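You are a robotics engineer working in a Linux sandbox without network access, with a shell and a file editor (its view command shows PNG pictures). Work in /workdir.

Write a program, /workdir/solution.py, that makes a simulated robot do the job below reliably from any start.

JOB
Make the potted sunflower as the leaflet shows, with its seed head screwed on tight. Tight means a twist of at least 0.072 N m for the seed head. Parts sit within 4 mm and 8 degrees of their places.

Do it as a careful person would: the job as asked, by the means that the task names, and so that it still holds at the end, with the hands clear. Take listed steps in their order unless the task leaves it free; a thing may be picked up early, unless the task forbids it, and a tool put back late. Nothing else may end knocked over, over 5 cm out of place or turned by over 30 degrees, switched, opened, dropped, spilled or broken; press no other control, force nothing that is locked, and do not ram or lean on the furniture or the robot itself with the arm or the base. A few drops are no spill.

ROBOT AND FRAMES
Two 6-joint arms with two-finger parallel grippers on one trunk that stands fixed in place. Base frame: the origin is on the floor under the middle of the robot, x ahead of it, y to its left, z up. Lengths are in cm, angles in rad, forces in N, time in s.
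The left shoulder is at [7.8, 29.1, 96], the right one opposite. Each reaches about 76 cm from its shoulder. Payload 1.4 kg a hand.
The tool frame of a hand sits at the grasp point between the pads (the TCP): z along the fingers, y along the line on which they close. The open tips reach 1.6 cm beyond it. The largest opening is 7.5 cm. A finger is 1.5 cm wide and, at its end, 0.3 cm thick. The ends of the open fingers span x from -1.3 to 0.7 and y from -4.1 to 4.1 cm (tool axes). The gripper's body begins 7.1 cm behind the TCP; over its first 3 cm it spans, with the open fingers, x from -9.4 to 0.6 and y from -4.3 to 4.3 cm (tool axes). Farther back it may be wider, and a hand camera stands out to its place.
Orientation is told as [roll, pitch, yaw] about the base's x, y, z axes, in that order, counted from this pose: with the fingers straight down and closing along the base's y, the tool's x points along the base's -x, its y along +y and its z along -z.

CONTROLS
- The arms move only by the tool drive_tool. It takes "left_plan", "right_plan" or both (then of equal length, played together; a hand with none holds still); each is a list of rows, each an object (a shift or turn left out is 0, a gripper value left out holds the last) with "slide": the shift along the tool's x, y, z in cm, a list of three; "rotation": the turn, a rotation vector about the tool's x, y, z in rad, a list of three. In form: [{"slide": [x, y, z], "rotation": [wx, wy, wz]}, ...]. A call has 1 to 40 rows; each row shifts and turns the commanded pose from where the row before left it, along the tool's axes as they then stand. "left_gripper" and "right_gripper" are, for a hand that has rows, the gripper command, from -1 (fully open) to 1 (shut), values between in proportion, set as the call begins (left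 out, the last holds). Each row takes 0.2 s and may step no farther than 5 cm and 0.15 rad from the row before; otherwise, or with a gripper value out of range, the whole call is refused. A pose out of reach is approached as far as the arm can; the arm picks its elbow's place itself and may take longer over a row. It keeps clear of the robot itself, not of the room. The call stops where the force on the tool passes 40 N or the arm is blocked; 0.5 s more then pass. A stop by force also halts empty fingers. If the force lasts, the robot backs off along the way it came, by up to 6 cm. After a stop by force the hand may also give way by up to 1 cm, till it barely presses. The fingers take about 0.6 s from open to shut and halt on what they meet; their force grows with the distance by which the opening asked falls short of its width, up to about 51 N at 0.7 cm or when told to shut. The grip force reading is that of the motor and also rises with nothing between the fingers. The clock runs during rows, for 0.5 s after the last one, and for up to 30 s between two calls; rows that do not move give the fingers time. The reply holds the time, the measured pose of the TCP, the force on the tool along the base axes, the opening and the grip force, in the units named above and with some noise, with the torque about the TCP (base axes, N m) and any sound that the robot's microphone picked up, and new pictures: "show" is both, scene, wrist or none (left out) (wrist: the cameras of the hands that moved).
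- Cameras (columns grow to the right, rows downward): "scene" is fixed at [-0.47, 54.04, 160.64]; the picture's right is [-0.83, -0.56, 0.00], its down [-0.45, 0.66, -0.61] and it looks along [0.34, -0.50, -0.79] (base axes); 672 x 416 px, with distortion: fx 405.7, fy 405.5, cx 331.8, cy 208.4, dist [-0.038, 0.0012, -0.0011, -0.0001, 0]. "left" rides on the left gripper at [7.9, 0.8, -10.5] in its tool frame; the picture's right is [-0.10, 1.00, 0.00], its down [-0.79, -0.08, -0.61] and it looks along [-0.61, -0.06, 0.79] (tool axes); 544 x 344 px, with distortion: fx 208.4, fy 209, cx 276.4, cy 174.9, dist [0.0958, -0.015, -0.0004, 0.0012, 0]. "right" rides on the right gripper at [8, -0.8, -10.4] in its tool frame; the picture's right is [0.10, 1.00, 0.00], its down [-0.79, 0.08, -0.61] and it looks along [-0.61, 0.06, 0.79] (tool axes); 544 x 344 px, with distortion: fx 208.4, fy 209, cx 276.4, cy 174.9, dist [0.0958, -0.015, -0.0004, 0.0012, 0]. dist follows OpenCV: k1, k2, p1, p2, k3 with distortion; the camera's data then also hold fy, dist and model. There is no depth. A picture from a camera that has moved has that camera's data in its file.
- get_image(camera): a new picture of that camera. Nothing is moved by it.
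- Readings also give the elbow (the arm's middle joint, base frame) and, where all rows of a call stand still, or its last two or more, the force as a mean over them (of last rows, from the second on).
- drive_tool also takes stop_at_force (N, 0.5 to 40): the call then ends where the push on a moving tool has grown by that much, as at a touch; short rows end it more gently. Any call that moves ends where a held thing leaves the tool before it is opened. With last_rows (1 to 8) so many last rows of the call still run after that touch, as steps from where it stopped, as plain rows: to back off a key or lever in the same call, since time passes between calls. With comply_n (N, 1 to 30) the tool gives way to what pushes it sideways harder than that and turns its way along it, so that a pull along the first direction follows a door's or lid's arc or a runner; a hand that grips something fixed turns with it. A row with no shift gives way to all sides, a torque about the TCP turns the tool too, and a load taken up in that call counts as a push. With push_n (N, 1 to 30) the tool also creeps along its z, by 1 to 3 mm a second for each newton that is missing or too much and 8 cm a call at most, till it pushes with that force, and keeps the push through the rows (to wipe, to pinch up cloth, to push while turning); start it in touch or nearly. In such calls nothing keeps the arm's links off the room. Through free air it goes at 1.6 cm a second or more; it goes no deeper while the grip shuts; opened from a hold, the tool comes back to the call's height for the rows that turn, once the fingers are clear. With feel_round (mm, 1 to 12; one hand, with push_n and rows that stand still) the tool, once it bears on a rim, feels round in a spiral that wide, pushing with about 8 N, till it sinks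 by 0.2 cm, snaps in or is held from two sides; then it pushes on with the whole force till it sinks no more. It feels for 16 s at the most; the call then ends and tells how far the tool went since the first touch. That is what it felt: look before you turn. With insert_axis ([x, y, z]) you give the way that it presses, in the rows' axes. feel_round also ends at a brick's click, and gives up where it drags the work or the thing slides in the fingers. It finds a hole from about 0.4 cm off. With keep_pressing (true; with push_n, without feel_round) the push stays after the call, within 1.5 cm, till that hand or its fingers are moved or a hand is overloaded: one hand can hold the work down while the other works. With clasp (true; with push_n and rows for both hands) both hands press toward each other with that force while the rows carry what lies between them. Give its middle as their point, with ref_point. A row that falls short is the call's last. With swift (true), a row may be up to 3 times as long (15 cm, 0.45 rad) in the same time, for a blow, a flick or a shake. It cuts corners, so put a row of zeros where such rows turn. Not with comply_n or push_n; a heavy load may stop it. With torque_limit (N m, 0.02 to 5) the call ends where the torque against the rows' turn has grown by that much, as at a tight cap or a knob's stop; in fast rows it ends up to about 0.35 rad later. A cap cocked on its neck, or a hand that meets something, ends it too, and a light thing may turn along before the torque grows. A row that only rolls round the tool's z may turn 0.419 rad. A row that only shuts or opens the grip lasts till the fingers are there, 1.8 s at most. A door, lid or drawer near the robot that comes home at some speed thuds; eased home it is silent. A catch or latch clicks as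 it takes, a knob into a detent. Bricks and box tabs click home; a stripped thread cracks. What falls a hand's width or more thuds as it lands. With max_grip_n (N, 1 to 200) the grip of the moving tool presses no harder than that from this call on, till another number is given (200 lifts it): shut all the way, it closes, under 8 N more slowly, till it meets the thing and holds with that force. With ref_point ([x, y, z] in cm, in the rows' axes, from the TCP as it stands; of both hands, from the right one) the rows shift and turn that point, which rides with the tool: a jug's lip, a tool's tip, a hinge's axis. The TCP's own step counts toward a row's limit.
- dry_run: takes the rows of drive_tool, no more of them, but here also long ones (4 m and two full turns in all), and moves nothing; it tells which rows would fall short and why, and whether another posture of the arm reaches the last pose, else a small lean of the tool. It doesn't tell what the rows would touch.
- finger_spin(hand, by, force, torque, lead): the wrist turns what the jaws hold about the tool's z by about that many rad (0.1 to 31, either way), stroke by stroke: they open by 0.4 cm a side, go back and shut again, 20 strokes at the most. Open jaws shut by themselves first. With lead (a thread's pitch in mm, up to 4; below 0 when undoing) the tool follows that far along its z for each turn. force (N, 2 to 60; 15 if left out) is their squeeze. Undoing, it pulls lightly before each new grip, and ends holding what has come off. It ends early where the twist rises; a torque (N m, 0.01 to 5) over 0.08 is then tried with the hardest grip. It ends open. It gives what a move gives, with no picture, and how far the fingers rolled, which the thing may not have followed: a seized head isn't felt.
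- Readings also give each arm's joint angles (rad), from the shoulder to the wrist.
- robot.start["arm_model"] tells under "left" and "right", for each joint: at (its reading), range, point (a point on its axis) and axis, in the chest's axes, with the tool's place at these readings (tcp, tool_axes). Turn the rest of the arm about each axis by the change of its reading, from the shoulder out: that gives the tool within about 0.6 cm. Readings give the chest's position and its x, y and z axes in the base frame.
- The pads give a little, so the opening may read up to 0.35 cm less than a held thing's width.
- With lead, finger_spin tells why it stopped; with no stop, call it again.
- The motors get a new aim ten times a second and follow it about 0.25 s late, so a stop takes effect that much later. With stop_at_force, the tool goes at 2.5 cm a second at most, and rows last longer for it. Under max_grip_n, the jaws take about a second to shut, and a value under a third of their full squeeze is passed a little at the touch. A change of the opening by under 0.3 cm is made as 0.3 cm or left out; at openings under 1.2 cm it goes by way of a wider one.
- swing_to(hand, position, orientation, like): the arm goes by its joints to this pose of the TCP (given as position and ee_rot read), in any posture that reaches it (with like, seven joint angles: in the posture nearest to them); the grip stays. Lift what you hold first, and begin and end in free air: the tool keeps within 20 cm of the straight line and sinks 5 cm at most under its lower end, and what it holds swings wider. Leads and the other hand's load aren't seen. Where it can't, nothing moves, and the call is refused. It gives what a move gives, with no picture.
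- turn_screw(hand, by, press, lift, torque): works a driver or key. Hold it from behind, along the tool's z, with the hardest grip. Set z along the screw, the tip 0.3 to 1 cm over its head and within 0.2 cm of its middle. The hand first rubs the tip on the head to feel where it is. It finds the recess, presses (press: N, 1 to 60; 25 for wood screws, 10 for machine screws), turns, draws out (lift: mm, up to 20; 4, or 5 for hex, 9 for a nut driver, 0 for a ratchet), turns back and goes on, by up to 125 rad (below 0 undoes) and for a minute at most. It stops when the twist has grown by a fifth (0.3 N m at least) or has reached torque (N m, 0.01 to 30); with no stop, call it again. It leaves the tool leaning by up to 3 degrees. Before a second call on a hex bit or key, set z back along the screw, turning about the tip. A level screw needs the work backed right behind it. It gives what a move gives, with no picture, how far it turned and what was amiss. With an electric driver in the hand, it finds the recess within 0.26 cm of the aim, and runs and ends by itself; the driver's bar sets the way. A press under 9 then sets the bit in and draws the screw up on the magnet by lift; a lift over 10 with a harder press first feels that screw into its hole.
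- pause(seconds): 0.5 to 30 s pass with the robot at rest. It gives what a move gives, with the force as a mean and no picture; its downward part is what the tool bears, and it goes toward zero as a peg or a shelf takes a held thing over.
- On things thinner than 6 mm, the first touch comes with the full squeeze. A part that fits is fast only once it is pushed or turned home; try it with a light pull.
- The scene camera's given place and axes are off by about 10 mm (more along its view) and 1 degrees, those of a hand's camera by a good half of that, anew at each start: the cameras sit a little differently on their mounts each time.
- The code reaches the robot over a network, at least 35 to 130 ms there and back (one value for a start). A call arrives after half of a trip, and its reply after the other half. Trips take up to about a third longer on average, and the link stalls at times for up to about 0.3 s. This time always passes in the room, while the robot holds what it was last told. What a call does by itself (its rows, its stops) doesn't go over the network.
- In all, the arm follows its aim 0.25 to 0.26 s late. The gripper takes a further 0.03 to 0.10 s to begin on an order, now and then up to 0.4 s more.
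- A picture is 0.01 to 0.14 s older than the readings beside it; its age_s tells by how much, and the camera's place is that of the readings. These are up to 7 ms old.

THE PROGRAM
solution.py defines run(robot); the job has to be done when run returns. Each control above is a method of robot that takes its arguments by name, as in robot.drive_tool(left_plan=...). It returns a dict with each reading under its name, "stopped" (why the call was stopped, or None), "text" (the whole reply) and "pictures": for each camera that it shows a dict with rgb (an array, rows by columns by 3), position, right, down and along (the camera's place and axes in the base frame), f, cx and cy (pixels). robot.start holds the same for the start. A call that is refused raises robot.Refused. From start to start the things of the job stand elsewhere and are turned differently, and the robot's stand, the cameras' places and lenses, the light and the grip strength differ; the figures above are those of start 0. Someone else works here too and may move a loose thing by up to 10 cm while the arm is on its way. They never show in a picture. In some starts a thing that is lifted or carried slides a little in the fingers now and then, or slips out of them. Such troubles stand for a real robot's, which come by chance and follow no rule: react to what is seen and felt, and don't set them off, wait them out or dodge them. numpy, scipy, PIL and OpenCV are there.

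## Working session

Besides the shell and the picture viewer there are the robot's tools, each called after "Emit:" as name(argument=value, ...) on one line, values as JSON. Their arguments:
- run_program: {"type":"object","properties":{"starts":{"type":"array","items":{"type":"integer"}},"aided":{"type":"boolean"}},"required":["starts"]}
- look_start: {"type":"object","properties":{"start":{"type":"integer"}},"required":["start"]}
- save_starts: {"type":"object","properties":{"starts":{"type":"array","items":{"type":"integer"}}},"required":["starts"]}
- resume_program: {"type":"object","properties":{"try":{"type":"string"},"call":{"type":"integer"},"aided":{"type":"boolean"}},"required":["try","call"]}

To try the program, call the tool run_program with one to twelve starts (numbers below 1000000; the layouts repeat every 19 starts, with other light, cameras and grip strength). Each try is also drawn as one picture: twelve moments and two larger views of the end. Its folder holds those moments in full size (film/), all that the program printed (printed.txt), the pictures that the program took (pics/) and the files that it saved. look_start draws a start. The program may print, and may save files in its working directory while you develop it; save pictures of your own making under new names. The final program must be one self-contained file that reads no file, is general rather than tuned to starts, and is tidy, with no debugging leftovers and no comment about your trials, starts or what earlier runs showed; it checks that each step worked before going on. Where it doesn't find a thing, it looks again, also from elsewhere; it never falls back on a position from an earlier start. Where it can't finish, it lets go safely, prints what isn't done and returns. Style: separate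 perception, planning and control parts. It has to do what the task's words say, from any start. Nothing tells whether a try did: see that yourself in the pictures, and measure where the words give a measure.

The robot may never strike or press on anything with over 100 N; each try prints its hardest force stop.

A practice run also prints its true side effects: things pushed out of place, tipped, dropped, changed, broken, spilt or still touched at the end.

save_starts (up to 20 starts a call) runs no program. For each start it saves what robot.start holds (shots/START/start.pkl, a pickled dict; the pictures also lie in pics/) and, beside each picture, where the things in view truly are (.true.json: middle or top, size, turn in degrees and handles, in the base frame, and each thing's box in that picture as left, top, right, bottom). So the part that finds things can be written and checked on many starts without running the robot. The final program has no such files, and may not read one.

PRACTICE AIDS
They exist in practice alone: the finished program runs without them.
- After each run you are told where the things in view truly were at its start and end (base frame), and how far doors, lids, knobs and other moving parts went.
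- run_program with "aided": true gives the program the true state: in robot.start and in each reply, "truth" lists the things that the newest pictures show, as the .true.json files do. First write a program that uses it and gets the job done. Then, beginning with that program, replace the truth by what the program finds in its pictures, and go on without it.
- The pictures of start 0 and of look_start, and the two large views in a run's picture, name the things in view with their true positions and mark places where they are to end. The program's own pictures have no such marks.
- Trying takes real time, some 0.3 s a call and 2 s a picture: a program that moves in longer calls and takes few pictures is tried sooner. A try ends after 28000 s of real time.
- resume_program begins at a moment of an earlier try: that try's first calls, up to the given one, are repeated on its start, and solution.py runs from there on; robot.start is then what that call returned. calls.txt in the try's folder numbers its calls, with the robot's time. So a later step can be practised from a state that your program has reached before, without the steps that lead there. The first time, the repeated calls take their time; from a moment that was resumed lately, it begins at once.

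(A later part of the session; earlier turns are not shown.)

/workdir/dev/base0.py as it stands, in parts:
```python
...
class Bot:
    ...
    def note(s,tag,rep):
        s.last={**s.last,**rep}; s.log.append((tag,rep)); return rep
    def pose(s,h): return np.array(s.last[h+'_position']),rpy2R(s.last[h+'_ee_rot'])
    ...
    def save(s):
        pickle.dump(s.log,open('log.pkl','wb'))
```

View /workdir/v/a.png

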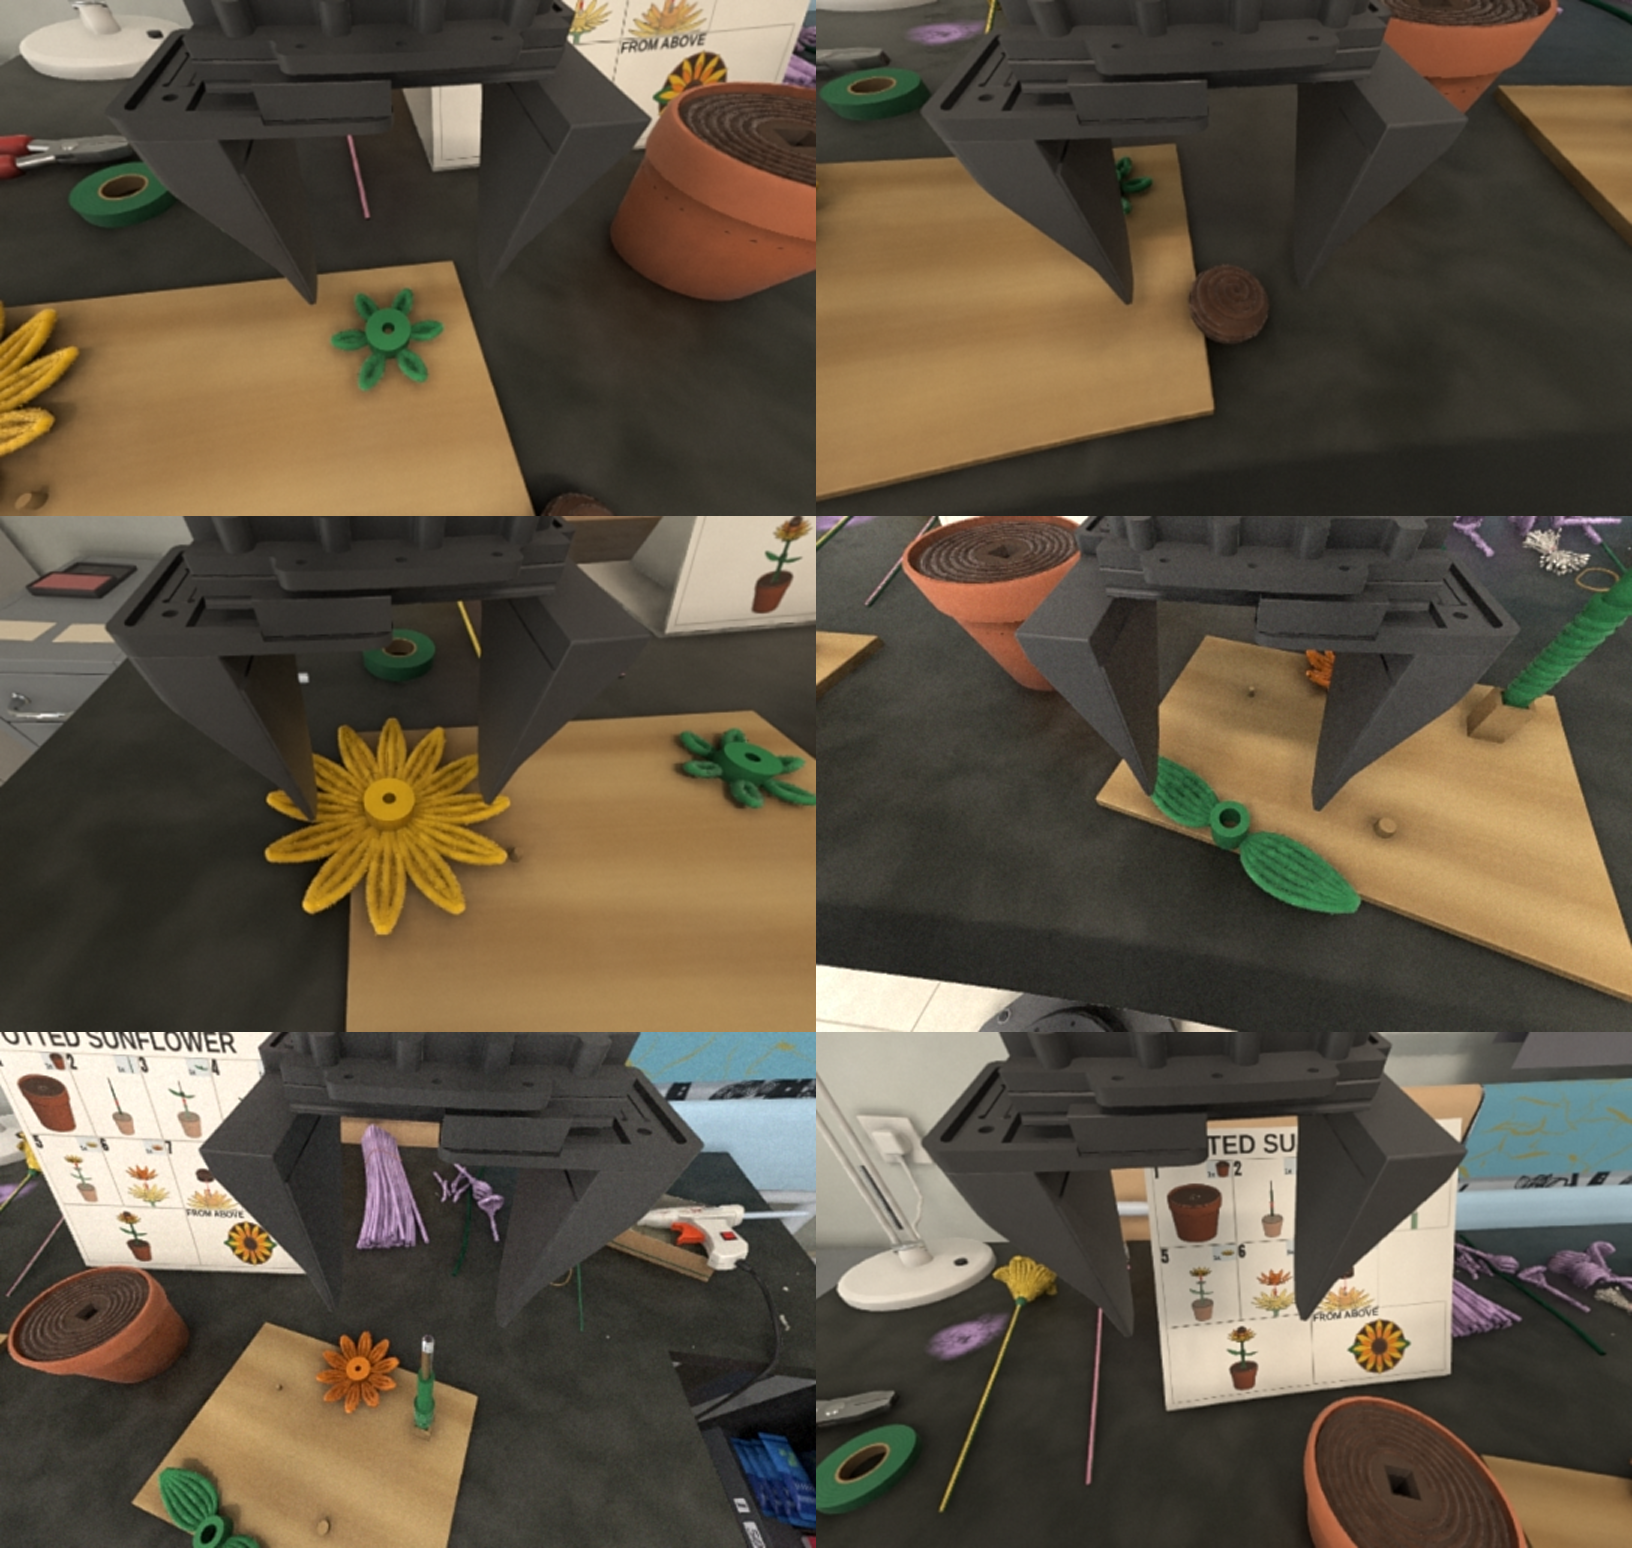

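```bash
cd /workdir; cat > dev/kin0.py <<'EOF'
import numpy as np, pickle
from scipy.spatial.transform import Rotation as Rot
R0=np.diag([-1.,1,-1])
def rpy2R(r): return Rot.from_euler('xyz',r).as_matrix()@R0
def R2rpy(R): return Rot.from_matrix(R@R0).as_euler('xyz')
def rodr(a,t):
    K=np.array([[0,-a[2],a[1]],[a[2],0,-a[0]],[-a[1],a[0],0]])
    return np.eye(3)+np.sin(t)*K+(1-np.cos(t))*K@K
class Kin:
    def __init__(s,start,h):
        m=start['arm_model'][h]; s.idx=[0,1,3,4,5,6]
        C=np.array(start['chest axes']).T; c=np.array(start['chest position'])
        s.at=np.array(m['at'])[s.idx]; s.rng=np.array(m['range'])[s.idx]
        s.pt=np.array(m['point'])[s.idx]@C.T+c; s.ax=np.array(m['axis'])[s.idx]@C.T
        s.ax/=np.linalg.norm(s.ax,axis=1)[:,None]
        s.p=C@np.array(m['tcp'])+c; s.R=Rot.from_matrix(C@np.array(m['tool_axes']).T).as_matrix()
    def fk(s,q,full=False):
        R=np.eye(3);t=np.zeros(3);P=[];A=[]
        for i in range(6):
            P.append(R@s.pt[i]+t);A.append(R@s.ax[i])
            Ri=rodr(s.ax[i],q[i]-s.at[i]); t=t+R@(s.pt[i]-Ri@s.pt[i]); R=R@Ri
        p=R@s.p+t
        if full: return p,R@s.R,np.array(P),np.array(A)
        return p,R@s.R
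    def ik(s,p,R,q=None,it=60,margin=0.0):
        q=np.array(s.at if q is None else q,float)
        for _ in range(it):
            pp,RR,P,A=s.fk(q,True)
            e=np.r_[p-pp,20*Rot.from_matrix(R@RR.T).as_rotvec()]
            if np.linalg.norm(e)<0.01: break
            J=np.vstack([np.cross(A,pp-P).T,20*A.T])
            dq=J.T@np.linalg.solve(J@J.T+0.3*np.eye(6),e)
            dq*=min(1,0.3/np.abs(dq).max())
            q=np.clip(q+dq,s.rng[:,0]+margin,s.rng[:,1]-margin)
        return q,np.linalg.norm(e)
EOF
python3 -c "
import sys; sys.path.insert(0,'dev')
from kin0 import *
st=pickle.load(open('shots/2/start.pkl','rb'))
L=pickle.load(open('runs/003_start2/log.pkl','rb'))
k=Kin(st,'left')
for t,r in L[10:15]:
    p,R=k.fk(np.array(r['left_joint angles'])[k.idx]); print(np.round(p-r['left_position'],2),np.round(R2rpy(R)-r['left_ee_rot'],3))
p,R,P,A=k.fk(np.array([0,0,np.pi/2,np.pi/2,np.pi/2,0]),True); print(p,R,P,A,sep='\n')
for pitch in (0,-0.1,-0.2,-0.35,-0.5,-0.8,-1.2,-1.57):
    print('pitch',pitch)
    for z in (77,85,90,94,97,99,101,103,106):
        ok=[]
        q=None
        for r in range(14,80):
            q,e=k.ik(np.array([6+r,30,z]),rpy2R([0,pitch,0]),q if ok else None,margin=0.015)
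            if e<0.05: ok.append(r)
        print('  z',z,(ok[0],ok[-1]) if ok else None,end='')
    print()
"
```

```text
[-0.   -0.02 -0.02] [-0.001 -0.001 -0.001]
[-0.04 -0.03  0.  ] [-0.001  0.001 -0.002]
[ 0.04 -0.03 -0.01] [-0.    -0.001 -0.002]
[ 0.03  0.01 -0.02] [-0.001  0.001 -0.   ]
[ 0.01 -0.04 -0.02] [-0.001 -0.001 -0.001]
[ 28.10016811  29.99313748 104.35500096]
[[-9.99999959e-01  2.71213401e-04  9.31121220e-05]
 [ 2.71221661e-04  9.99999959e-01  8.87052967e-05]
 [-9.30880602e-05  8.87305471e-05 -9.99999992e-01]]
[[  5.996       29.9988      91.89      ]
 [  7.99991263  29.99294018  95.98      ]
 [  7.99249469  29.99229817 122.37948003]
 [ 32.49192826  29.98297141 128.38477706]
 [ 36.4408944   29.99205505 120.978605  ]
 [ 32.49659017  29.98729267 117.45391464]]
[[ 0.00000000e+00  0.00000000e+00 -1.00000000e+00]
 [ 2.69830967e-04  9.99999964e-01  0.00000000e+00]
 [ 2.69830967e-04  9.99999964e-01 -7.53144260e-18]
 [ 2.69830967e-04  9.99999964e-01 -2.87499031e-17]
 [ 9.99999957e-01 -2.69830965e-04  1.17266159e-04]
 [-1.18388445e-04 -8.14087427e-05  9.99999990e-01]]
pitch 0
  z 77 (14, 49)  z 85 (14, 47)  z 90 (14, 45)  z 94 (14, 42)  z 97 (14, 39)  z 99 (14, 36)  z 101 (14, 32)  z 103 (20, 25)  z 106 None
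pitch -0.1
  z 77 (14, 51)  z 85 (14, 49)  z 90 (14, 48)  z 94 (14, 45)  z 97 (14, 43)  z 99 (14, 41)  z 101 (14, 38)  z 103 (14, 34)  z 106 None
pitch -0.2
  z 77 (14, 53)  z 85 (14, 52)  z 90 (14, 50)  z 94 (14, 48)  z 97 (14, 46)  z 99 (14, 45)  z 101 (14, 43)  z 103 (14, 40)  z 106 (17, 34)
pitch -0.35
  z 77 (14, 57)  z 85 (14, 56)  z 90 (14, 54)  z 94 (14, 52)  z 97 (14, 51)  z 99 (14, 50)  z 101 (14, 48)  z 103 (14, 46)  z 106 (14, 43)
pitch -0.5
  z 77 (18, 61)  z 85 (14, 59)  z 90 (14, 58)  z 94 (14, 56)  z 97 (14, 55)  z 99 (14, 54)  z 101 (14, 52)  z 103 (14, 51)  z 106 (14, 49)
pitch -0.8
  z 77 (25, 67)  z 85 (14, 67)  z 90 (14, 65)  z 94 (14, 64)  z 97 (14, 63)  z 99 (14, 62)  z 101 (14, 61)  z 103 (14, 60)  z 106 (14, 58)
pitch -1.2
  z 77 (40, 74)  z 85 (32, 74)  z 90 (29, 74)  z 94 (20, 73)  z 97 (19, 72)  z 99 (18, 72)  z 101 (16, 71)  z 103 (14, 70)  z 106 (14, 69)
pitch -1.57
  z 77 (58, 75)  z 85 (53, 77)  z 90 (47, 77)  z 94 (35, 77)  z 97 (34, 77)  z 99 (31, 77)  z 101 (24, 76)  z 103 (23, 76)  z 106 (22, 75)
```

```bash
cd /workdir; cat dev/kin0.py dev/base0.py > dev/base1.py; cat >> dev/base1.py <<'EOF'
class Bot2(Bot):
    def __init__(s,robot):
        super().__init__(robot); s.k={h:Kin(robot.start,h) for h in ('left','right')}
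    def q(s,h): return np.array(s.last[h+'_joint angles'])[s.k[h].idx]
    def radial(s,h,p,pitch,dyaw=0):
        b=s.k[h].pt[0]; return rpy2R([0,-pitch,np.arctan2(p[1]-b[1],p[0]-b[0])+dyaw])
    def jgo(s,h,p,R,tag='jgo',**kw):
        k=s.k[h]; q0=s.q(h); q1,e=k.ik(np.array(p,float),R,q0,it=150,margin=0.02)
        if e>0.1: print('unreachable',tag,p,e); return
        for n in range(1,41):
            P=[k.fk(q0+(q1-q0)*i/n) for i in range(n+1)]
            rows=[{'slide':(a[1].T@(b[0]-a[0])).tolist(),'rotation':Rot.from_matrix(a[1].T@b[1]).as_rotvec().tolist()} for a,b in zip(P,P[1:])]
            if max(np.linalg.norm(r['slide']) for r in rows)<3 and max(np.linalg.norm(r['rotation']) for r in rows)<0.12: break
        rep=s.note(tag,s.r.drive_tool(**{h+'_plan':rows},**kw))
        print(tag,h,'want',np.round(p,2),'err',np.round(np.array(rep[h+'_position'])-p,2),'dq',np.round(s.q(h)-q1,3),'F',rep[h+'_ft_force'],'w',rep[h+'_grip_width'],rep['stopped'],rep['clock'],[l for l in rep['text'].split('\n') if 'reach' in l])
        return rep
    def rel(s,h,d,n=1,tag='rel',extra=0,**kw):
        p0,R=s.pose(h); q0=s.q(h)
        rep=s.note(tag,s.r.drive_tool(**{h+'_plan':[{'slide':(R.T@np.array(d)/n).tolist()}]*n+[{}]*extra},**kw))
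        print(tag,d,'moved',np.round(s.pose(h)[0]-p0,2),'dq',np.round(s.q(h)-q0,3),'F',rep[h+'_ft_force'],rep['stopped'],rep['clock'])
        return rep
EOF
cat dev/base1.py > solution.py; cat >> solution.py <<'EOF'
def run(robot):
    b=Bot2(robot)
    b.jgo('left',[28,30,100],rpy2R([0,0,0]))
    p=[42,-5,103]; b.jgo('right',p,b.radial('right',p,0.6))
    for i in range(4): b.rel('right',[0,0,0])
    b.note('p',robot.pause(seconds=2)); print(b.pose('right')[0])
    for d in ([.1,0,0],[-.1,0,0],[0,.1,0],[0,-.1,0],[0,0,.1],[0,0,-.1]):
        for i in range(7): b.rel('right',d)
    for d in ([.5,0,0],[-.5,0,0],[0,.5,0],[0,-.5,0],[0,0,.5],[0,0,-.5]):
        for i in range(3): b.rel('right',d)
    for p in ([58,-1,104],[58,-9,104],[58,-17,104],[55,-1,98],[55,-9,98],[55,-17,98],[52,-16,93],[52,-4,93]):
        b.jgo('right',p,rpy2R([0,-0.75,0.2]),show='wrist')
    b.save()
EOF
```

```text
(no output)
```

Emit:
run_program(starts=[2], aided=true)

```text
start 2: the program ran to its end; ended at 70 s after 74 calls; force stops 0; side effects: none; picture: runs/004_start2/film.png
truly, at the start (base frame, cm): plaster-filled flower pot middle [42.7, -10.3, 79.4], turned -105.0 degrees; sunflower stem middle [37.7, -43.9, 85.6], turned -102.0 degrees; leaf pair middle [27.6, -27.8, 76.9], turned 61.0 degrees; calyx middle [37.1, 10.6, 76.4], turned -87.0 degrees; large petal ring middle [34.5, 30.5, 76.6], turned -123.0 degrees; small petal ring middle [42.2, -36.3, 76.6], turned 1.0 degrees; seed head middle [27.9, 3.7, 76.4], turned -139.0 degrees; petal board middle [32.2, 18.9, 75.7], turned -87.0 degrees; stem board middle [35.1, -34.2, 76.7], turned -102.0 degrees; sunflower leaflet middle [63.3, -9.9, 87.0], turned -86.0 degrees; green floral tape roll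 middle [51.0, 29.5, 75.6], turned -90.0 degrees
truly, at the end (base frame, cm): plaster-filled flower pot middle [42.7, -10.3, 79.4], turned -105.0 degrees; sunflower stem middle [37.7, -43.9, 85.6], turned -102.0 degrees; leaf pair middle [27.6, -27.8, 76.9], turned 61.0 degrees; calyx middle [37.1, 10.6, 76.4], turned -87.0 degrees; large petal ring middle [34.5, 30.5, 76.6], turned -123.0 degrees; small petal ring middle [42.2, -36.3, 76.6], turned 1.0 degrees; seed head middle [27.9, 3.7, 76.4], turned -139.0 degrees; sunflower leaflet middle [63.3, -9.9, 87.0], turned -86.0 degrees; petal board middle [32.2, 18.9, 75.7], turned -87.0 degrees; pink pipe cleaner flower middle [60.8, 13.0, 76.9], turned -84.0 degrees; green floral tape roll middle [51.0, 29.5, 75.6], turned -90.0 degrees; spare glue stick middle [47.5, 42.0, 75.3], turned -86.0 degrees; pliers middle [54.8, 39.8, 75.8], turned -80.0 degrees; yellow pipe cleaner flower middle [60.4, 23.1, 76.9], turned -86.0 degrees; stem board middle [35.1, -34.2, 76.7], turned -102.0 degrees; lilac pipe cleaner middle [76.2, -31.4, 77.8]
41 -0.16 -0.46] dq [ 0.003 -0.005  0.021  0.002  0.     0.002] F [1.1, 1.2, 1.0] None 50.1
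rel [0, 0.5, 0] moved [-0.26  0.32  0.08] dq [ 0.009 -0.002  0.     0.     0.002  0.005] F [1.7, -1.3, -0.4] None 51.1
rel [0, 0.5, 0] moved [-0.31  0.47  0.  ] dq [0.012 0.    0.    0.    0.    0.009] F [0.0, 0.1, -0.3] None 51.9
rel [0, 0.5, 0] moved [-0.1   0.36  0.17] dq [ 0.009  0.    -0.007  0.     0.004  0.007] F [-0.9, -0.9, -1.1] None 52.8
rel [0, -0.5, 0] moved [ 0.08 -0.08  0.04] dq [-0.003  0.     0.     0.     0.001  0.   ] F [-0.1, -0.2, -0.5] None 53.6
rel [0, -0.5, 0] moved [ 0.09 -0.14  0.01] dq [-0.004  0.     0.     0.    -0.001  0.   ] F [0.8, 0.0, 1.6] None 54.4
rel [0, -0.5, 0] moved [ 0.07 -0.44 -0.3 ] dq [-0.009 -0.002  0.01  -0.002  0.    -0.005] F [1.9, 1.9, 0.4] None 55.2
rel [0, 0, 0.5] moved [ 0.01 -0.05  0.04] dq [-0.001 -0.002  0.002  0.    -0.002 -0.002] F [-0.1, 0.0, -0.5] None 56.0
rel [0, 0, 0.5] moved [0.08 0.03 0.41] dq [ 0.     0.    -0.014  0.009  0.     0.   ] F [-0.6, -0.1, -0.2] None 56.8
rel [0, 0, 0.5] moved [0.09 0.03 0.82] dq [ 0.     0.    -0.03   0.019  0.     0.   ] F [-0.3, -0.1, -0.9] None 57.6
rel [0, 0, -0.5] moved [-0.13 -0.08 -0.06] dq [0.    0.    0.    0.006 0.    0.   ] F [0.9, 2.3, 0.9] None 58.5
rel [0, 0, -0.5] moved [-0.1  -0.05 -0.37] dq [ 0.     0.     0.012 -0.004  0.     0.   ] F [0.8, 1.3, 0.9] None 59.3
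rel [0, 0, -0.5] moved [ 0.   -0.01 -0.63] dq [ 0.     0.     0.023 -0.017  0.002  0.   ] F [1.8, 1.2, 1.3] None 60.1
unreachable jgo [58, -1, 104] 1.7489970197277431
jgo right want [ 58  -9 104] err [0.1  0.23 1.14] dq [-0.003 -0.041  0.047 -0.053 -0.027 -0.02 ] F [-2.5, -1.9, -2.0] w 7.5 None 62.0 []
jgo right want [ 58 -17 104] err [-0.26 -0.49 -1.37] dq [ 0.004  0.032 -0.022  0.045  0.044  0.034] F [1.7, 0.3, 2.1] w 7.5 None 63.2 []
jgo right want [55 -1 98] err [-0.43 -0.21  2.38] dq [-0.007 -0.062  0.026 -0.008 -0.038 -0.04 ] F [0.4, 0.1, 0.5] w 7.5 None 65.0 []
jgo right want [55 -9 98] err [ 0.    0.17 -2.26] dq [ 0.015  0.043  0.008 -0.009  0.044  0.037] F [1.7, 0.5, 0.5] w 7.5 None 66.3 []
jgo right want [ 55 -17  98] err [ 0.39 -0.17  0.14] dq [-0.004  0.007 -0.011 -0.005  0.009  0.009] F [2.9, -0.9, 1.2] w 7.5 None 67.5 []
jgo right want [ 52 -16  93] err [-0.43 -0.21 -0.67] dq [-0.011  0.008  0.001  0.02  -0.036 -0.032] F [2.1, 0.8, 0.0] w 7.5 None 68.7 []
jgo right want [52 -4 93] err [0.16 0.56 2.31] dq [ 0.004 -0.059  0.042 -0.066 -0.012 -0.019] F [-1.9, -0.6, -0.2] w 7.5 None 70.4 []
```

```bash
cd /workdir; d=$(ls -d runs/*/ | tail -1); cat $d/printed.txt; ls $d/pics | grep png
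```

```text
jgo left want [ 28  30 100] err [-0.04 -0.54  0.08] dq [ 0.017  0.015 -0.015  0.018  0.     0.04 ] F [1.1, 0.3, 1.1] w 7.5 None 2.4 []
jgo right want [ 42  -5 103] err [-0.97 -0.84 -0.15] dq [-0.007 -0.02   0.019  0.035 -0.004  0.028] F [-1.4, -2.0, -1.6] w 7.5 None 4.6 []
rel [0, 0, 0] moved [0.4  0.16 0.21] dq [ 0.     0.     0.    -0.019  0.    -0.021] F [-0.1, -0.6, -0.6] None 5.4
rel [0, 0, 0] moved [0.01 0.01 0.  ] dq [ 0.     0.    -0.001  0.     0.     0.   ] F [-1.8, -1.3, -0.6] None 6.3
rel [0, 0, 0] moved [0.   0.01 0.01] dq [0. 0. 0. 0. 0. 0.] F [-0.7, -0.5, -0.8] None 7.1
rel [0, 0, 0] moved [0.   0.01 0.  ] dq [0. 0. 0. 0. 0. 0.] F [-1.6, -1.1, -0.8] None 7.9
[ 41.44  -5.63 103.08]
rel [0.1, 0, 0] moved [ 0.02  0.03 -0.03] dq [0.    0.002 0.    0.    0.    0.   ] F [-2.1, -1.4, -1.0] None 11.3
rel [0.1, 0, 0] moved [ 0.03  0.01 -0.12] dq [ 0.     0.001  0.     0.     0.    -0.002] F [-1.2, -1.2, -0.5] None 12.1
rel [0.1, 0, 0] moved [ 0.06  0.01 -0.1 ] dq [ 0.     0.004 -0.002 -0.002  0.    -0.002] F [-2.4, -1.6, -0.6] None 12.9
rel [0.1, 0, 0] moved [0.13 0.03 0.12] dq [-0.001  0.002 -0.005  0.     0.     0.   ] F [-2.2, -0.5, -1.6] None 13.7
rel [0.1, 0, 0] moved [0.16 0.07 0.04] dq [ 0.     0.005 -0.009  0.     0.    -0.001] F [-1.8, -1.0, -0.5] None 14.5
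rel [0.1, 0, 0] moved [0.16 0.04 0.09] dq [-0.002  0.005 -0.007  0.     0.    -0.002] F [-1.5, 0.0, -1.9] None 15.4
rel [0.1, 0, 0] moved [ 0.17  0.08 -0.07] dq [ 0.     0.007 -0.005  0.     0.     0.   ] F [-2.2, -1.0, -1.0] None 16.2
rel [-0.1, 0, 0] moved [-0.01  0.02  0.01] dq [ 0.     0.    -0.002  0.     0.     0.   ] F [-1.9, -0.7, -1.3] None 17.0
rel [-0.1, 0, 0] moved [0.   0.06 0.  ] dq [0.002 0.    0.    0.    0.    0.   ] F [0.0, 0.4, -0.9] None 17.8
rel [-0.1, 0, 0] moved [-0.02  0.02  0.01] dq [0. 0. 0. 0. 0. 0.] F [0.2, -0.5, 0.6] None 18.6
rel [-0.1, 0, 0] moved [0.   0.01 0.01] dq [0. 0. 0. 0. 0. 0.] F [0.7, -0.5, -0.1] None 19.4
rel [-0.1, 0, 0] moved [-0.02  0.02  0.01] dq [0.001 0.    0.    0.    0.    0.   ] F [0.2, 0.4, 1.2] None 20.2
rel [-0.1, 0, 0] moved [-0.02  0.03  0.04] dq [0. 0. 0. 0. 0. 0.] F [0.4, 0.4, 1.7] None 21.0
rel [-0.1, 0, 0] moved [-0.02 -0.01 -0.03] dq [0. 0. 0. 0. 0. 0.] F [1.2, 0.6, 1.3] None 21.9
rel [0, 0.1, 0] moved [-0.05  0.01 -0.07] dq [0.002 0.    0.002 0.    0.    0.   ] F [1.5, 0.0, 0.4] None 22.7
rel [0, 0.1, 0] moved [-0.01  0.01 -0.01] dq [0. 0. 0. 0. 0. 0.] F [0.7, 0.9, 1.2] None 23.5
rel [0, 0.1, 0] moved [-0.03  0.06 -0.01] dq [0.002 0.    0.    0.    0.002 0.   ] F [0.7, -0.5, -0.4] None 24.3
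rel [0, 0.1, 0] moved [-0.06  0.11  0.01] dq [0.003 0.    0.    0.    0.    0.002] F [0.5, 0.1, 0.8] None 25.1
rel [0, 0.1, 0] moved [-0.03  0.05 -0.02] dq [0. 0. 0. 0. 0. 0.] F [-0.1, -0.3, 0.5] None 26.0
rel [0, 0.1, 0] moved [-0.06  0.06  0.01] dq [0.002 0.    0.    0.    0.    0.   ] F [0.6, 0.5, -0.3] None 26.8
rel [0, 0.1, 0] moved [-0.08  0.16 -0.03] dq [0.004 0.    0.    0.    0.    0.   ] F [-0.3, -0.4, 0.0] None 27.6
rel [0, -0.1, 0] moved [0. 0. 0.] dq [0. 0. 0. 0. 0. 0.] F [0.1, -0.3, -0.7] None 28.4
rel [0, -0.1, 0] moved [ 0.   -0.01  0.01] dq [0. 0. 0. 0. 0. 0.] F [0.6, -0.6, 0.8] None 29.2
rel [0, -0.1, 0] moved [ 0.02 -0.02 -0.01] dq [0. 0. 0. 0. 0. 0.] F [0.7, -0.4, 0.3] None 30.0
rel [0, -0.1, 0] moved [0.   0.   0.01] dq [0. 0. 0. 0. 0. 0.] F [0.3, 0.2, 0.4] None 30.9
rel [0, -0.1, 0] moved [ 0.05 -0.09  0.03] dq [-0.002  0.     0.     0.     0.     0.   ] F [0.6, 0.1, 1.2] None 31.7
rel [0, -0.1, 0] moved [ 0.02 -0.05  0.  ] dq [-0.002  0.     0.002 -0.002 -0.002  0.   ] F [0.8, 0.3, 0.1] None 32.5
rel [0, -0.1, 0] moved [ 0.08 -0.03  0.  ] dq [-0.002  0.     0.     0.     0.     0.   ] F [1.0, 0.4, 0.7] None 33.3
rel [0, 0, 0.1] moved [-0.01  0.    0.  ] dq [0.002 0.    0.    0.    0.    0.   ] F [-0.1, 0.1, 0.6] None 34.1
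rel [0, 0, 0.1] moved [0. 0. 0.] dq [ 0.    -0.002  0.     0.     0.     0.   ] F [-0.7, -0.3, 0.2] None 34.9
rel [0, 0, 0.1] moved [-0.01  0.    0.  ] dq [0. 0. 0. 0. 0. 0.] F [-0.4, 0.7, 0.1] None 35.7
rel [0, 0, 0.1] moved [0. 0. 0.] dq [0. 0. 0. 0. 0. 0.] F [0.0, -0.6, 0.3] None 36.6
rel [0, 0, 0.1] moved [0.   0.   0.01] dq [0. 0. 0. 0. 0. 0.] F [0.0, -0.4, -0.6] None 37.4
rel [0, 0, 0.1] moved [ 0.02 -0.03  0.  ] dq [-0.002  0.     0.     0.     0.    -0.002] F [-1.2, 0.2, -1.0] None 38.2
rel [0, 0, 0.1] moved [0.   0.01 0.02] dq [ 0.     0.    -0.002  0.     0.     0.   ] F [0.1, 0.6, -0.6] None 39.0
rel [0, 0, -0.1] moved [0.01 0.01 0.01] dq [0.    0.    0.    0.    0.    0.002] F [-1.0, 0.0, -1.5] None 40.0
rel [0, 0, -0.1] moved [0.   0.   0.01] dq [0. 0. 0. 0. 0. 0.] F [-0.3, -0.9, -1.0] None 40.8
rel [0, 0, -0.1] moved [0. 0. 0.] dq [0. 0. 0. 0. 0. 0.] F [-0.6, -1.1, -1.0] None 41.6
rel [0, 0, -0.1] moved [-0.04  0.04  0.  ] dq [0. 0. 0. 0. 0. 0.] F [0.1, 0.2, 0.2] None 42.5
rel [0, 0, -0.1] moved [0. 0. 0.] dq [0. 0. 0. 0. 0. 0.] F [-0.1, 0.7, 0.1] None 43.3
rel [0, 0, -0.1] moved [0.01 0.   0.  ] dq [0. 0. 0. 0. 0. 0.] F [1.2, 0.4, 1.0] None 44.1
rel [0, 0, -0.1] moved [-0.05  0.02 -0.04] dq [0.002 0.    0.002 0.    0.    0.   ] F [1.6, 0.9, 0.9] None 45.0
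rel [0.5, 0, 0] moved [ 0.07 -0.11 -0.04] dq [-0.003  0.     0.001 -0.002  0.    -0.002] F [-0.8, -0.1, -1.3] None 45.8
rel [0.5, 0, 0] moved [ 0.45 -0.13  0.13] dq [-0.007  0.009 -0.012  0.     0.    -0.003] F [-2.0, -1.3, -1.4] None 46.6
rel [0.5, 0, 0] moved [0.56 0.08 0.08] dq [-0.006  0.014 -0.021  0.    -0.001 -0.006] F [-1.7, -0.6, -0.9] None 47.4
rel [-0.5, 0, 0] moved [-0.01  0.03  0.03] dq [ 0.     0.    -0.002  0.     0.001  0.   ] F [-0.4, -0.1, 0.7] None 48.4
rel [-0.5, 0, 0] moved [-0.3  -0.02 -0.44] dq [0.004 0.    0.013 0.    0.    0.   ] F [0.8, 1.4, 1.1] None 49.3
rel [-0.5, 0, 0] moved [-0.41 -0.16 -0.46] dq [ 0.003 -0.005  0.021  0.002  0.     0.002] F [1.1, 1.2, 1.0] None 50.1
rel [0, 0.5, 0] moved [-0.26  0.32  0.08] dq [ 0.009 -0.002  0.     0.     0.002  0.005] F [1.7, -1.3, -0.4] None 51.1
rel [0, 0.5, 0] moved [-0.31  0.47  0.  ] dq [0.012 0.    0.    0.    0.    0.009] F [0.0, 0.1, -0.3] None 51.9
rel [0, 0.5, 0] moved [-0.1   0.36  0.17] dq [ 0.009  0.    -0.007  0.     0.004  0.007] F [-0.9, -0.9, -1.1] None 52.8
rel [0, -0.5, 0] moved [ 0.08 -0.08  0.04] dq [-0.003  0.     0.     0.     0.001  0.   ] F [-0.1, -0.2, -0.5] None 53.6
rel [0, -0.5, 0] moved [ 0.09 -0.14  0.01] dq [-0.004  0.     0.     0.    -0.001  0.   ] F [0.8, 0.0, 1.6] None 54.4
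rel [0, -0.5, 0] moved [ 0.07 -0.44 -0.3 ] dq [-0.009 -0.002  0.01  -0.002  0.    -0.005] F [1.9, 1.9, 0.4] None 55.2
rel [0, 0, 0.5] moved [ 0.01 -0.05  0.04] dq [-0.001 -0.002  0.002  0.    -0.002 -0.002] F [-0.1, 0.0, -0.5] None 56.0
rel [0, 0, 0.5] moved [0.08 0.03 0.41] dq [ 0.     0.    -0.014  0.009  0.     0.   ] F [-0.6, -0.1, -0.2] None 56.8
rel [0, 0, 0.5] moved [0.09 0.03 0.82] dq [ 0.     0.    -0.03   0.019  0.     0.   ] F [-0.3, -0.1, -0.9] None 57.6
rel [0, 0, -0.5] moved [-0.13 -0.08 -0.06] dq [0.    0.    0.    0.006 0.    0.   ] F [0.9, 2.3, 0.9] None 58.5
rel [0, 0, -0.5] moved [-0.1  -0.05 -0.37] dq [ 0.     0.     0.012 -0.004  0.     0.   ] F [0.8, 1.3, 0.9] None 59.3
rel [0, 0, -0.5] moved [ 0.   -0.01 -0.63] dq [ 0.     0.     0.023 -0.017  0.002  0.   ] F [1.8, 1.2, 1.3] None 60.1
unreachable jgo [58, -1, 104] 1.7489970197277431
jgo right want [ 58  -9 104] err [0.1  0.23 1.14] dq [-0.003 -0.041  0.047 -0.053 -0.027 -0.02 ] F [-2.5, -1.9, -2.0] w 7.5 None 62.0 []
jgo right want [ 58 -17 104] err [-0.26 -0.49 -1.37] dq [ 0.004  0.032 -0.022  0.045  0.044  0.034] F [1.7, 0.3, 2.1] w 7.5 None 63.2 []
jgo right want [55 -1 98] err [-0.43 -0.21  2.38] dq [-0.007 -0.062  0.026 -0.008 -0.038 -0.04 ] F [0.4, 0.1, 0.5] w 7.5 None 65.0 []
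jgo right want [55 -9 98] err [ 0.    0.17 -2.26] dq [ 0.015  0.043  0.008 -0.009  0.044  0.037] F [1.7, 0.5, 0.5] w 7.5 None 66.3 []
jgo right want [ 55 -17  98] err [ 0.39 -0.17  0.14] dq [-0.004  0.007 -0.011 -0.005  0.009  0.009] F [2.9, -0.9, 1.2] w 7.5 None 67.5 []
jgo right want [ 52 -16  93] err [-0.43 -0.21 -0.67] dq [-0.011  0.008  0.001  0.02  -0.036 -0.032] F [2.1, 0.8, 0.0] w 7.5 None 68.7 []
jgo right want [52 -4 93] err [0.16 0.56 2.31] dq [ 0.004 -0.059  0.042 -0.066 -0.012 -0.019] F [-1.9, -0.6, -0.2] w 7.5 None 70.4 []
000_left.png
000_right.png
000_scene.png
079_right.png
080_right.png
081_right.png
082_right.png
084_right.png
085_right.png
086_right.png
```

```bash
cd /workdir; cat > dev/tile.py <<'EOF'
import sys,cv2,numpy as np
# tile.py out scale cols files...   (hand pictures are turned upright)
out,sc,cols=sys.argv[1],float(sys.argv[2]),int(sys.argv[3])
ims=[]
for f in sys.argv[4:]:
    crop=None
    if ':' in f: f,c=f.split(':'); crop=[int(v) for v in c.split(',')]
    i=cv2.imread(f)
    if 'left' in f or 'right' in f: i=i[::-1,::-1]
    if crop: i=i[crop[1]:crop[3],crop[0]:crop[2]]
    i=cv2.resize(i,None,fx=sc,fy=sc,interpolation=cv2.INTER_CUBIC)
    cv2.putText(i,f.split('/')[-1][:-4],(3,14),0,0.5,(0,255,255),1)
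    ims.append(i)
H=max(i.shape[0] for i in ims);W=max(i.shape[1] for i in ims)
ims=[cv2.copyMakeBorder(i,0,H-i.shape[0],0,W-i.shape[1],0) for i in ims]
while len(ims)%cols: ims.append(np.zeros_like(ims[0]))
cv2.imwrite(out,np.vstack([np.hstack(ims[i:i+cols]) for i in range(0,len(ims),cols)]))
EOF
d=runs/004_start2/pics; python3 dev/tile.py v/a.png 2.2 2 $d/079_right.png:80,130,480,344 $d/080_right.png:80,130,480,344 $d/082_right.png:80,130,480,344 $d/084_right.png:80,130,480,344 $d/085_right.png:80,130,480,344 $d/086_right.png:80,130,480,344
```

```text
(no output)
```

View /workdir/v/a.png

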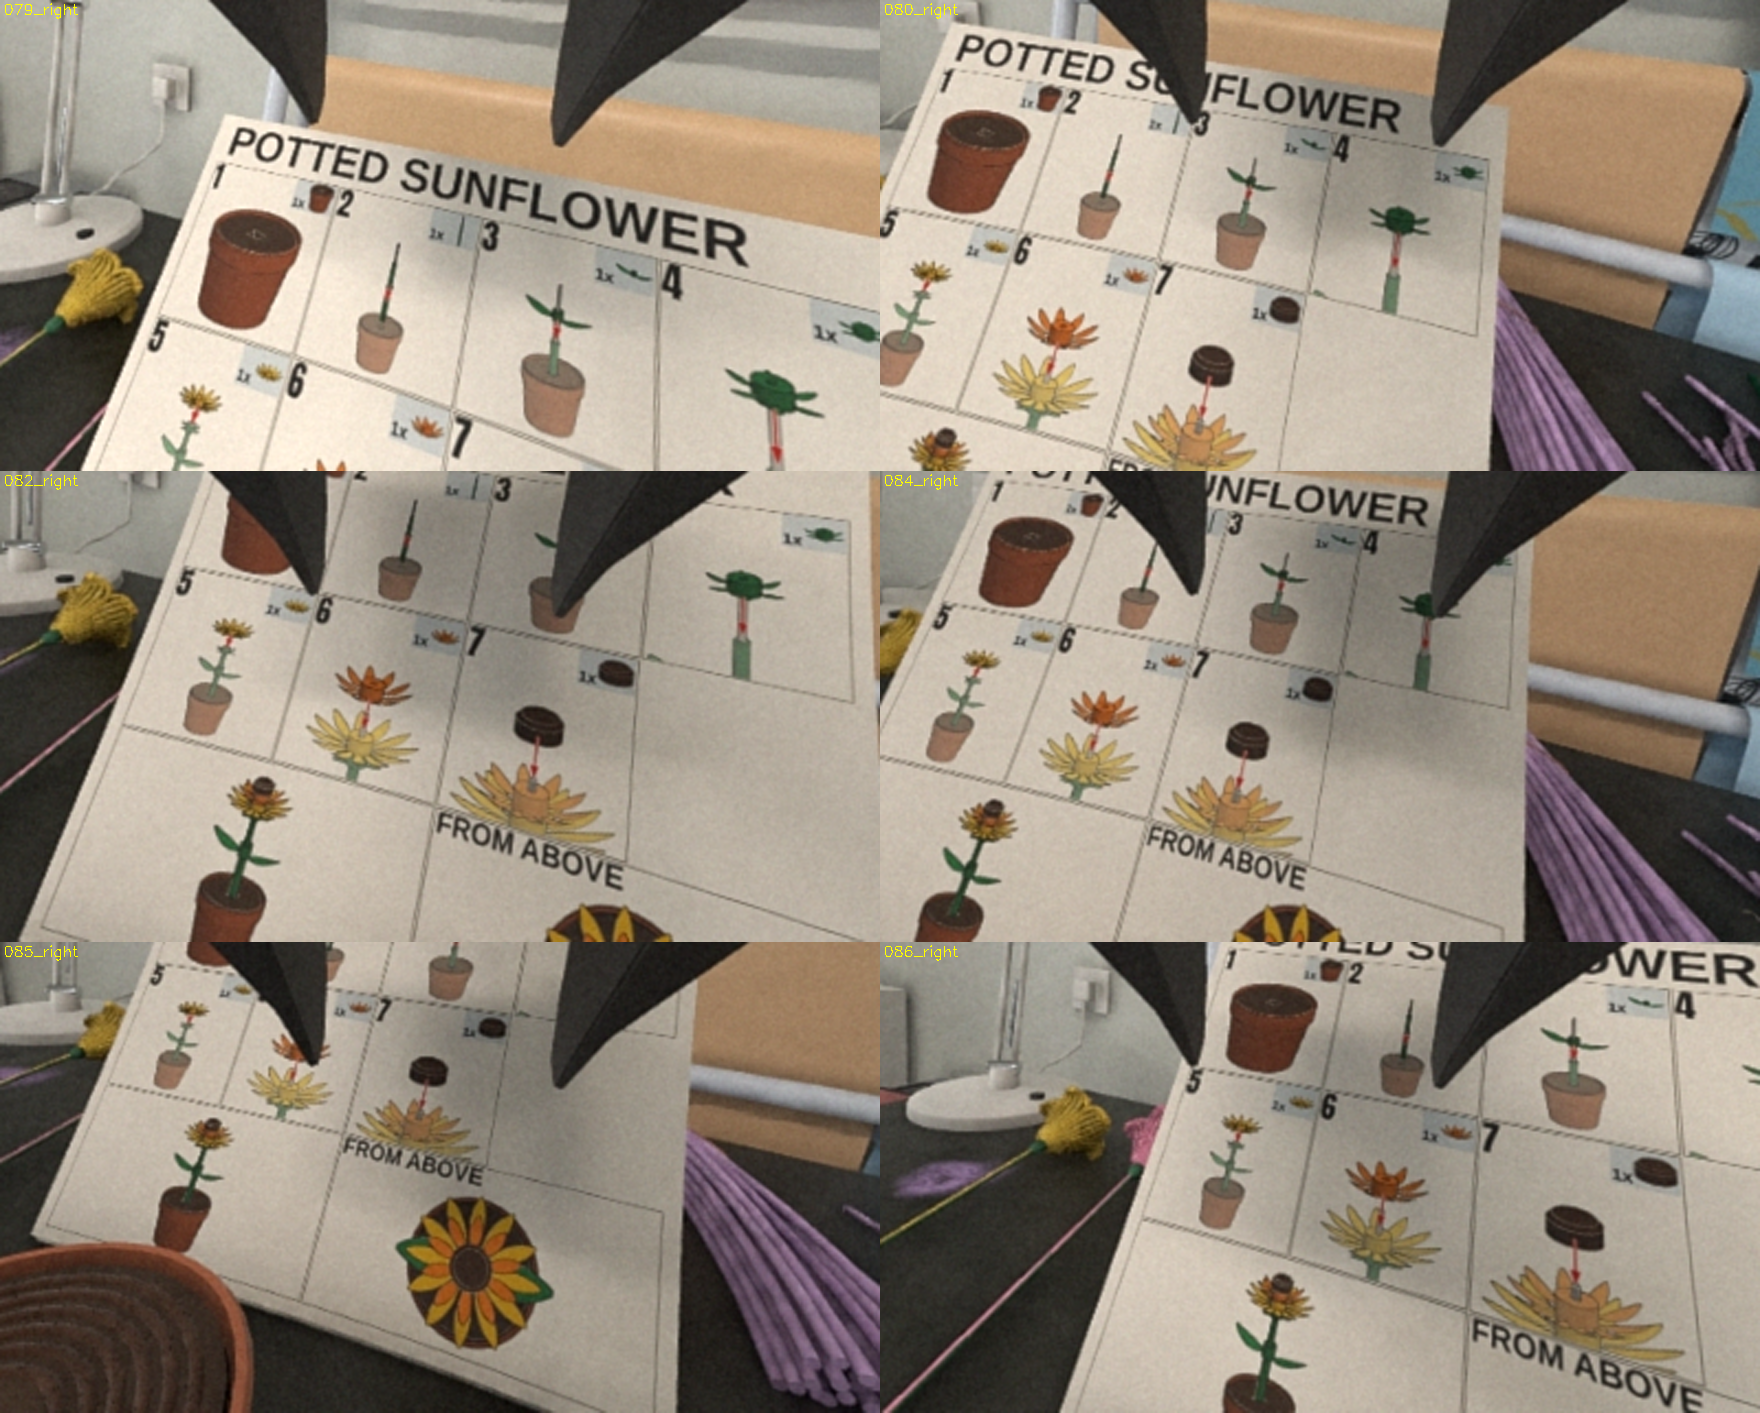

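```bash
cd /workdir; cat dev/kin0.py > dev/base2.py; cat >> dev/base2.py <<'EOF'
import cv2,time
class Arm:
    def __init__(s,bot,h):
        s.b=bot;s.h=h;s.k=Kin(bot.r.start,h); s.qc=s.q()
    def pose(s): return np.array(s.b.last[s.h+'_position']),rpy2R(s.b.last[s.h+'_ee_rot'])
    def q(s):
        q=np.array(s.b.last[s.h+'_joint angles'])[s.k.idx]; p,R=s.pose()
        pp,RR,P,A=s.k.fk(q,True)
        J=np.vstack([np.cross(A,pp-P).T/0.01,A.T/0.0005,np.eye(6)/0.001])
        e=np.r_[(p-pp)/0.01,Rot.from_matrix(R@RR.T).as_rotvec()/0.0005,np.zeros(6)]
        return q+np.linalg.lstsq(J,e,rcond=None)[0]
    def rows(s,q1,step=3,turn=0.12):
        k=s.k;q0=s.qc
        for n in range(1,39):
            P=[k.fk(q0+(q1-q0)*i/n) for i in range(n+1)]
            rows=[{'slide':(a[1].T@(b[0]-a[0])).tolist(),'rotation':Rot.from_matrix(a[1].T@b[1]).as_rotvec().tolist()} for a,b in zip(P,P[1:])]
            if max(np.linalg.norm(r['slide']) for r in rows)<step and max(np.linalg.norm(r['rotation']) for r in rows)<turn: break
        s.qc=q1.copy(); return rows
    def jcmd(s,q1,tag='j',still=2,step=3,**kw):
        rep=s.b.r.drive_tool(**{s.h+'_plan':s.rows(q1,step)+[{}]*still},**kw)
        s.b.note(tag,rep); rep['qc']=s.qc.copy(); rep['q']=s.q(); rep['hand']=s.h
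        w=[l for l in rep['text'].split('\n') if 'reach' in l]
        if w or rep['stopped']: print(tag,w,rep['stopped'])
        return rep
    def go(s,p,R,tag='go',**kw):
        q1,e=s.k.ik(np.array(p,float),R,s.qc,it=150,margin=0.04)
        if e>0.1: print('unreachable',tag,p,e); return
        return s.jcmd(q1,tag,**kw)
    def radial(s,p,pitch,dyaw=0,roll=0):
        b=s.k.pt[0]; return rpy2R([roll,-pitch,np.arctan2(p[1]-b[1],p[0]-b[0])+dyaw])
class Bot:
    def __init__(s,robot):
        s.r=robot; s.last=robot.start; s.log=[('start',robot.start)]
        s.L=Arm(s,'left'); s.R=Arm(s,'right')
    def note(s,tag,rep):
        s.last={**s.last,**rep}; s.log.append((tag,rep)); return rep
    def save(s): pickle.dump(s.log,open('log.pkl','wb'))
EOF
cat dev/base2.py > solution.py; cat >> solution.py <<'EOF'
def run(robot):
    b=Bot(robot); A=b.R
    b.L.go([28,30,100],rpy2R([0,0,0]))
    print(robot.dry_run(right_plan=[{'slide':[0,0,1]}]))
    p=[42,-5,103]; A.go(p,A.radial(p,0.6))
    q0=A.qc.copy()
    for j in range(6):
        for d in (0.06,0.05,0.04,0.03,0.02,0.01,0,-0.02,-0.06,-0.05,-0.04,-0.03,-0.02,-0.01,0,0.02,0):
            q=q0.copy(); q[j]+=d; A.jcmd(q,'id%d'%j,still=4)
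    rng=np.random.default_rng(0)
    for i in range(30):
        p=np.array([38,-15,97])+rng.uniform(-1,1,3)*[8,12,5]
        A.go(p,A.radial(p,rng.uniform(0.2,0.7),rng.uniform(-.5,.5)),'rnd')
        A.jcmd(A.qc,'rnd2',still=4)
    r=robot.swing_to(hand='right',position=[35,-20,99],orientation=[0,-0.4,0.3]); print(r['text'])
    print(robot.pause(seconds=1)['text'])
    b.save()
EOF
```

```text
(no output)
```

Emit:
run_program(starts=[7], aided=true)

```text
start 7: the program ran to its end; ended at 286 s after 167 calls; force stops 0; side effects: none; picture: runs/005_start7/film.png
truly, at the start (base frame, cm): plaster-filled flower pot middle [61.1, 2.6, 79.4], turned -83.0 degrees; sunflower stem middle [50.9, -36.4, 85.6], turned -99.0 degrees; leaf pair middle [38.7, -37.1, 76.9], turned -126.0 degrees; calyx middle [56.9, 14.0, 76.4], turned 93.0 degrees; large petal ring middle [47.6, 38.4, 76.6], turned 96.0 degrees; small petal ring middle [45.7, -14.0, 76.6], turned -109.0 degrees; seed head middle [38.9, 11.3, 76.6], turned -100.0 degrees; petal board middle [48.3, 25.5, 75.7], turned -90.0 degrees; stem board middle [47.9, -26.8, 76.7], turned -99.0 degrees
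truly, at the end (base frame, cm): plaster-filled flower pot middle [61.1, 2.6, 79.4], turned -83.0 degrees; sunflower stem middle [50.9, -36.4, 85.6], turned -99.0 degrees; leaf pair middle [38.7, -37.1, 76.9], turned -126.0 degrees; calyx middle [56.9, 14.0, 76.4], turned 93.0 degrees; large petal ring middle [47.6, 38.4, 76.6], turned 96.0 degrees; small petal ring middle [45.7, -14.0, 76.6], turned -109.0 degrees; seed head middle [38.9, 11.3, 76.6], turned -100.0 degrees; stem board middle [47.9, -26.8, 76.7], turned -99.0 degrees; petal board middle [48.3, 25.5, 75.7], turned -90.0 degrees
 85.6], 'size': [1.7, 1.7, 19.6], 'yaw': -99.0, 'tilt': 0, 'foot_top_z': [75.8, 95.4]}, {'name': 'leaf pair', 'centre': [38.7, -37.1, 76.9], 'size': [14.4, 3.4, 2.2], 'yaw': -126.0, 'tilt': 0, 'foot_top_z': [75.8, 78.0]}, {'name': 'calyx', 'centre': [56.9, 14.0, 76.4], 'size': [6.4, 5.7, 1.2], 'yaw': 93.0, 'tilt': 0, 'foot_top_z': [75.8, 77.0]}, {'name': 'large petal ring', 'centre': [47.6, 38.4, 76.6], 'size': [12.4, 12.4, 1.7], 'yaw': 96.0, 'tilt': 0, 'foot_top_z': [75.8, 77.5]}, {'name': 'small petal ring', 'centre': [45.7, -14.0, 76.6], 'size': [9.2, 8.8, 1.7], 'yaw': -109.0, 'tilt': 0, 'foot_top_z': [75.8, 77.5]}, {'name': 'seed head', 'centre': [38.9, 11.3, 76.6], 'size': [4.0, 4.0, 1.9], 'yaw': -100.0, 'tilt': 19, 'foot_top_z': [75.0, 78.1]}, {'name': 'petal board', 'centre': [48.3, 25.5, 75.7], 'size': [27.0, 19.0, 1.5], 'yaw': -90.0, 'tilt': 0, 'foot_top_z': [75.0, 76.5]}, {'name': 'stem board', 'centre': [47.9, -26.8, 76.7], 'size': [27.0, 19.0, 3.5], 'yaw': -99.0, 'tilt': 0, 'foot_top_z': [75.0, 78.5]}], 'pictures': {}}
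clock: 284.0
left_position: [28.07, 29.99, 99.97]
left_ee_rot: [0.003, 0.007, 0.002]
left_ft_force: [-0.2, -0.4, 1.2]
left_moment: [-0.02, -0.01, 0.04]
left_grip_width: 7.51
left_grip_force: 0.1
left_joint angles: [0.002, -0.021, 0.0, 1.768, 1.401, 1.574, 0.003]
left_elbow: [7.51, 30.01, 122.41]
right_position: [34.67, -19.96, 99.1]
right_ee_rot: [0.012, -0.372, 0.342]
right_ft_force: [0.8, -0.5, 1.8]
right_moment: [0.03, -0.03, 0.02]
right_grip_width: 7.51
right_grip_force: 0.0
right_joint angles: [0.33, -0.054, 0.0, 1.838, 0.988, 1.553, -0.012]
right_elbow: [6.5, -29.8, 122.41]
chest position: [-0.01, 0.0, 95.99]
chest axes: [[1.0, 0.0, 0.0001], [0.0, 1.0, 0.0], [-0.0001, 0.0, 1.0]]
clock: 285.6
left_position: [28.07, 29.99, 99.97]
left_ee_rot: [0.003, 0.007, 0.002]
left_ft_force: [0.8, -0.5, 1.0]
left_mean force: [0.32, 0.05, 0.19]
left_moment: [0.0, -0.03, -0.03]
left_grip_width: 7.51
left_grip_force: 0.1
left_joint angles: [0.002, -0.021, 0.0, 1.768, 1.401, 1.573, 0.003]
left_elbow: [7.51, 30.01, 122.41]
right_position: [35.04, -19.95, 98.98]
right_ee_rot: [0.006, -0.385, 0.307]
right_ft_force: [0.1, -0.1, 1.3]
right_mean force: [0.97, 0.03, 0.72]
right_moment: [-0.04, 0.01, -0.01]
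right_grip_width: 7.51
right_grip_force: 0.1
right_joint angles: [0.332, -0.056, 0.0, 1.845, 0.967, 1.574, 0.023]
right_elbow: [6.5, -29.8, 122.41]
chest position: [-0.0, 0.0, 95.99]
chest axes: [[1.0, 0.0, 0.0], [0.0, 1.0, 0.0], [0.0, 0.0, 1.0]]
```

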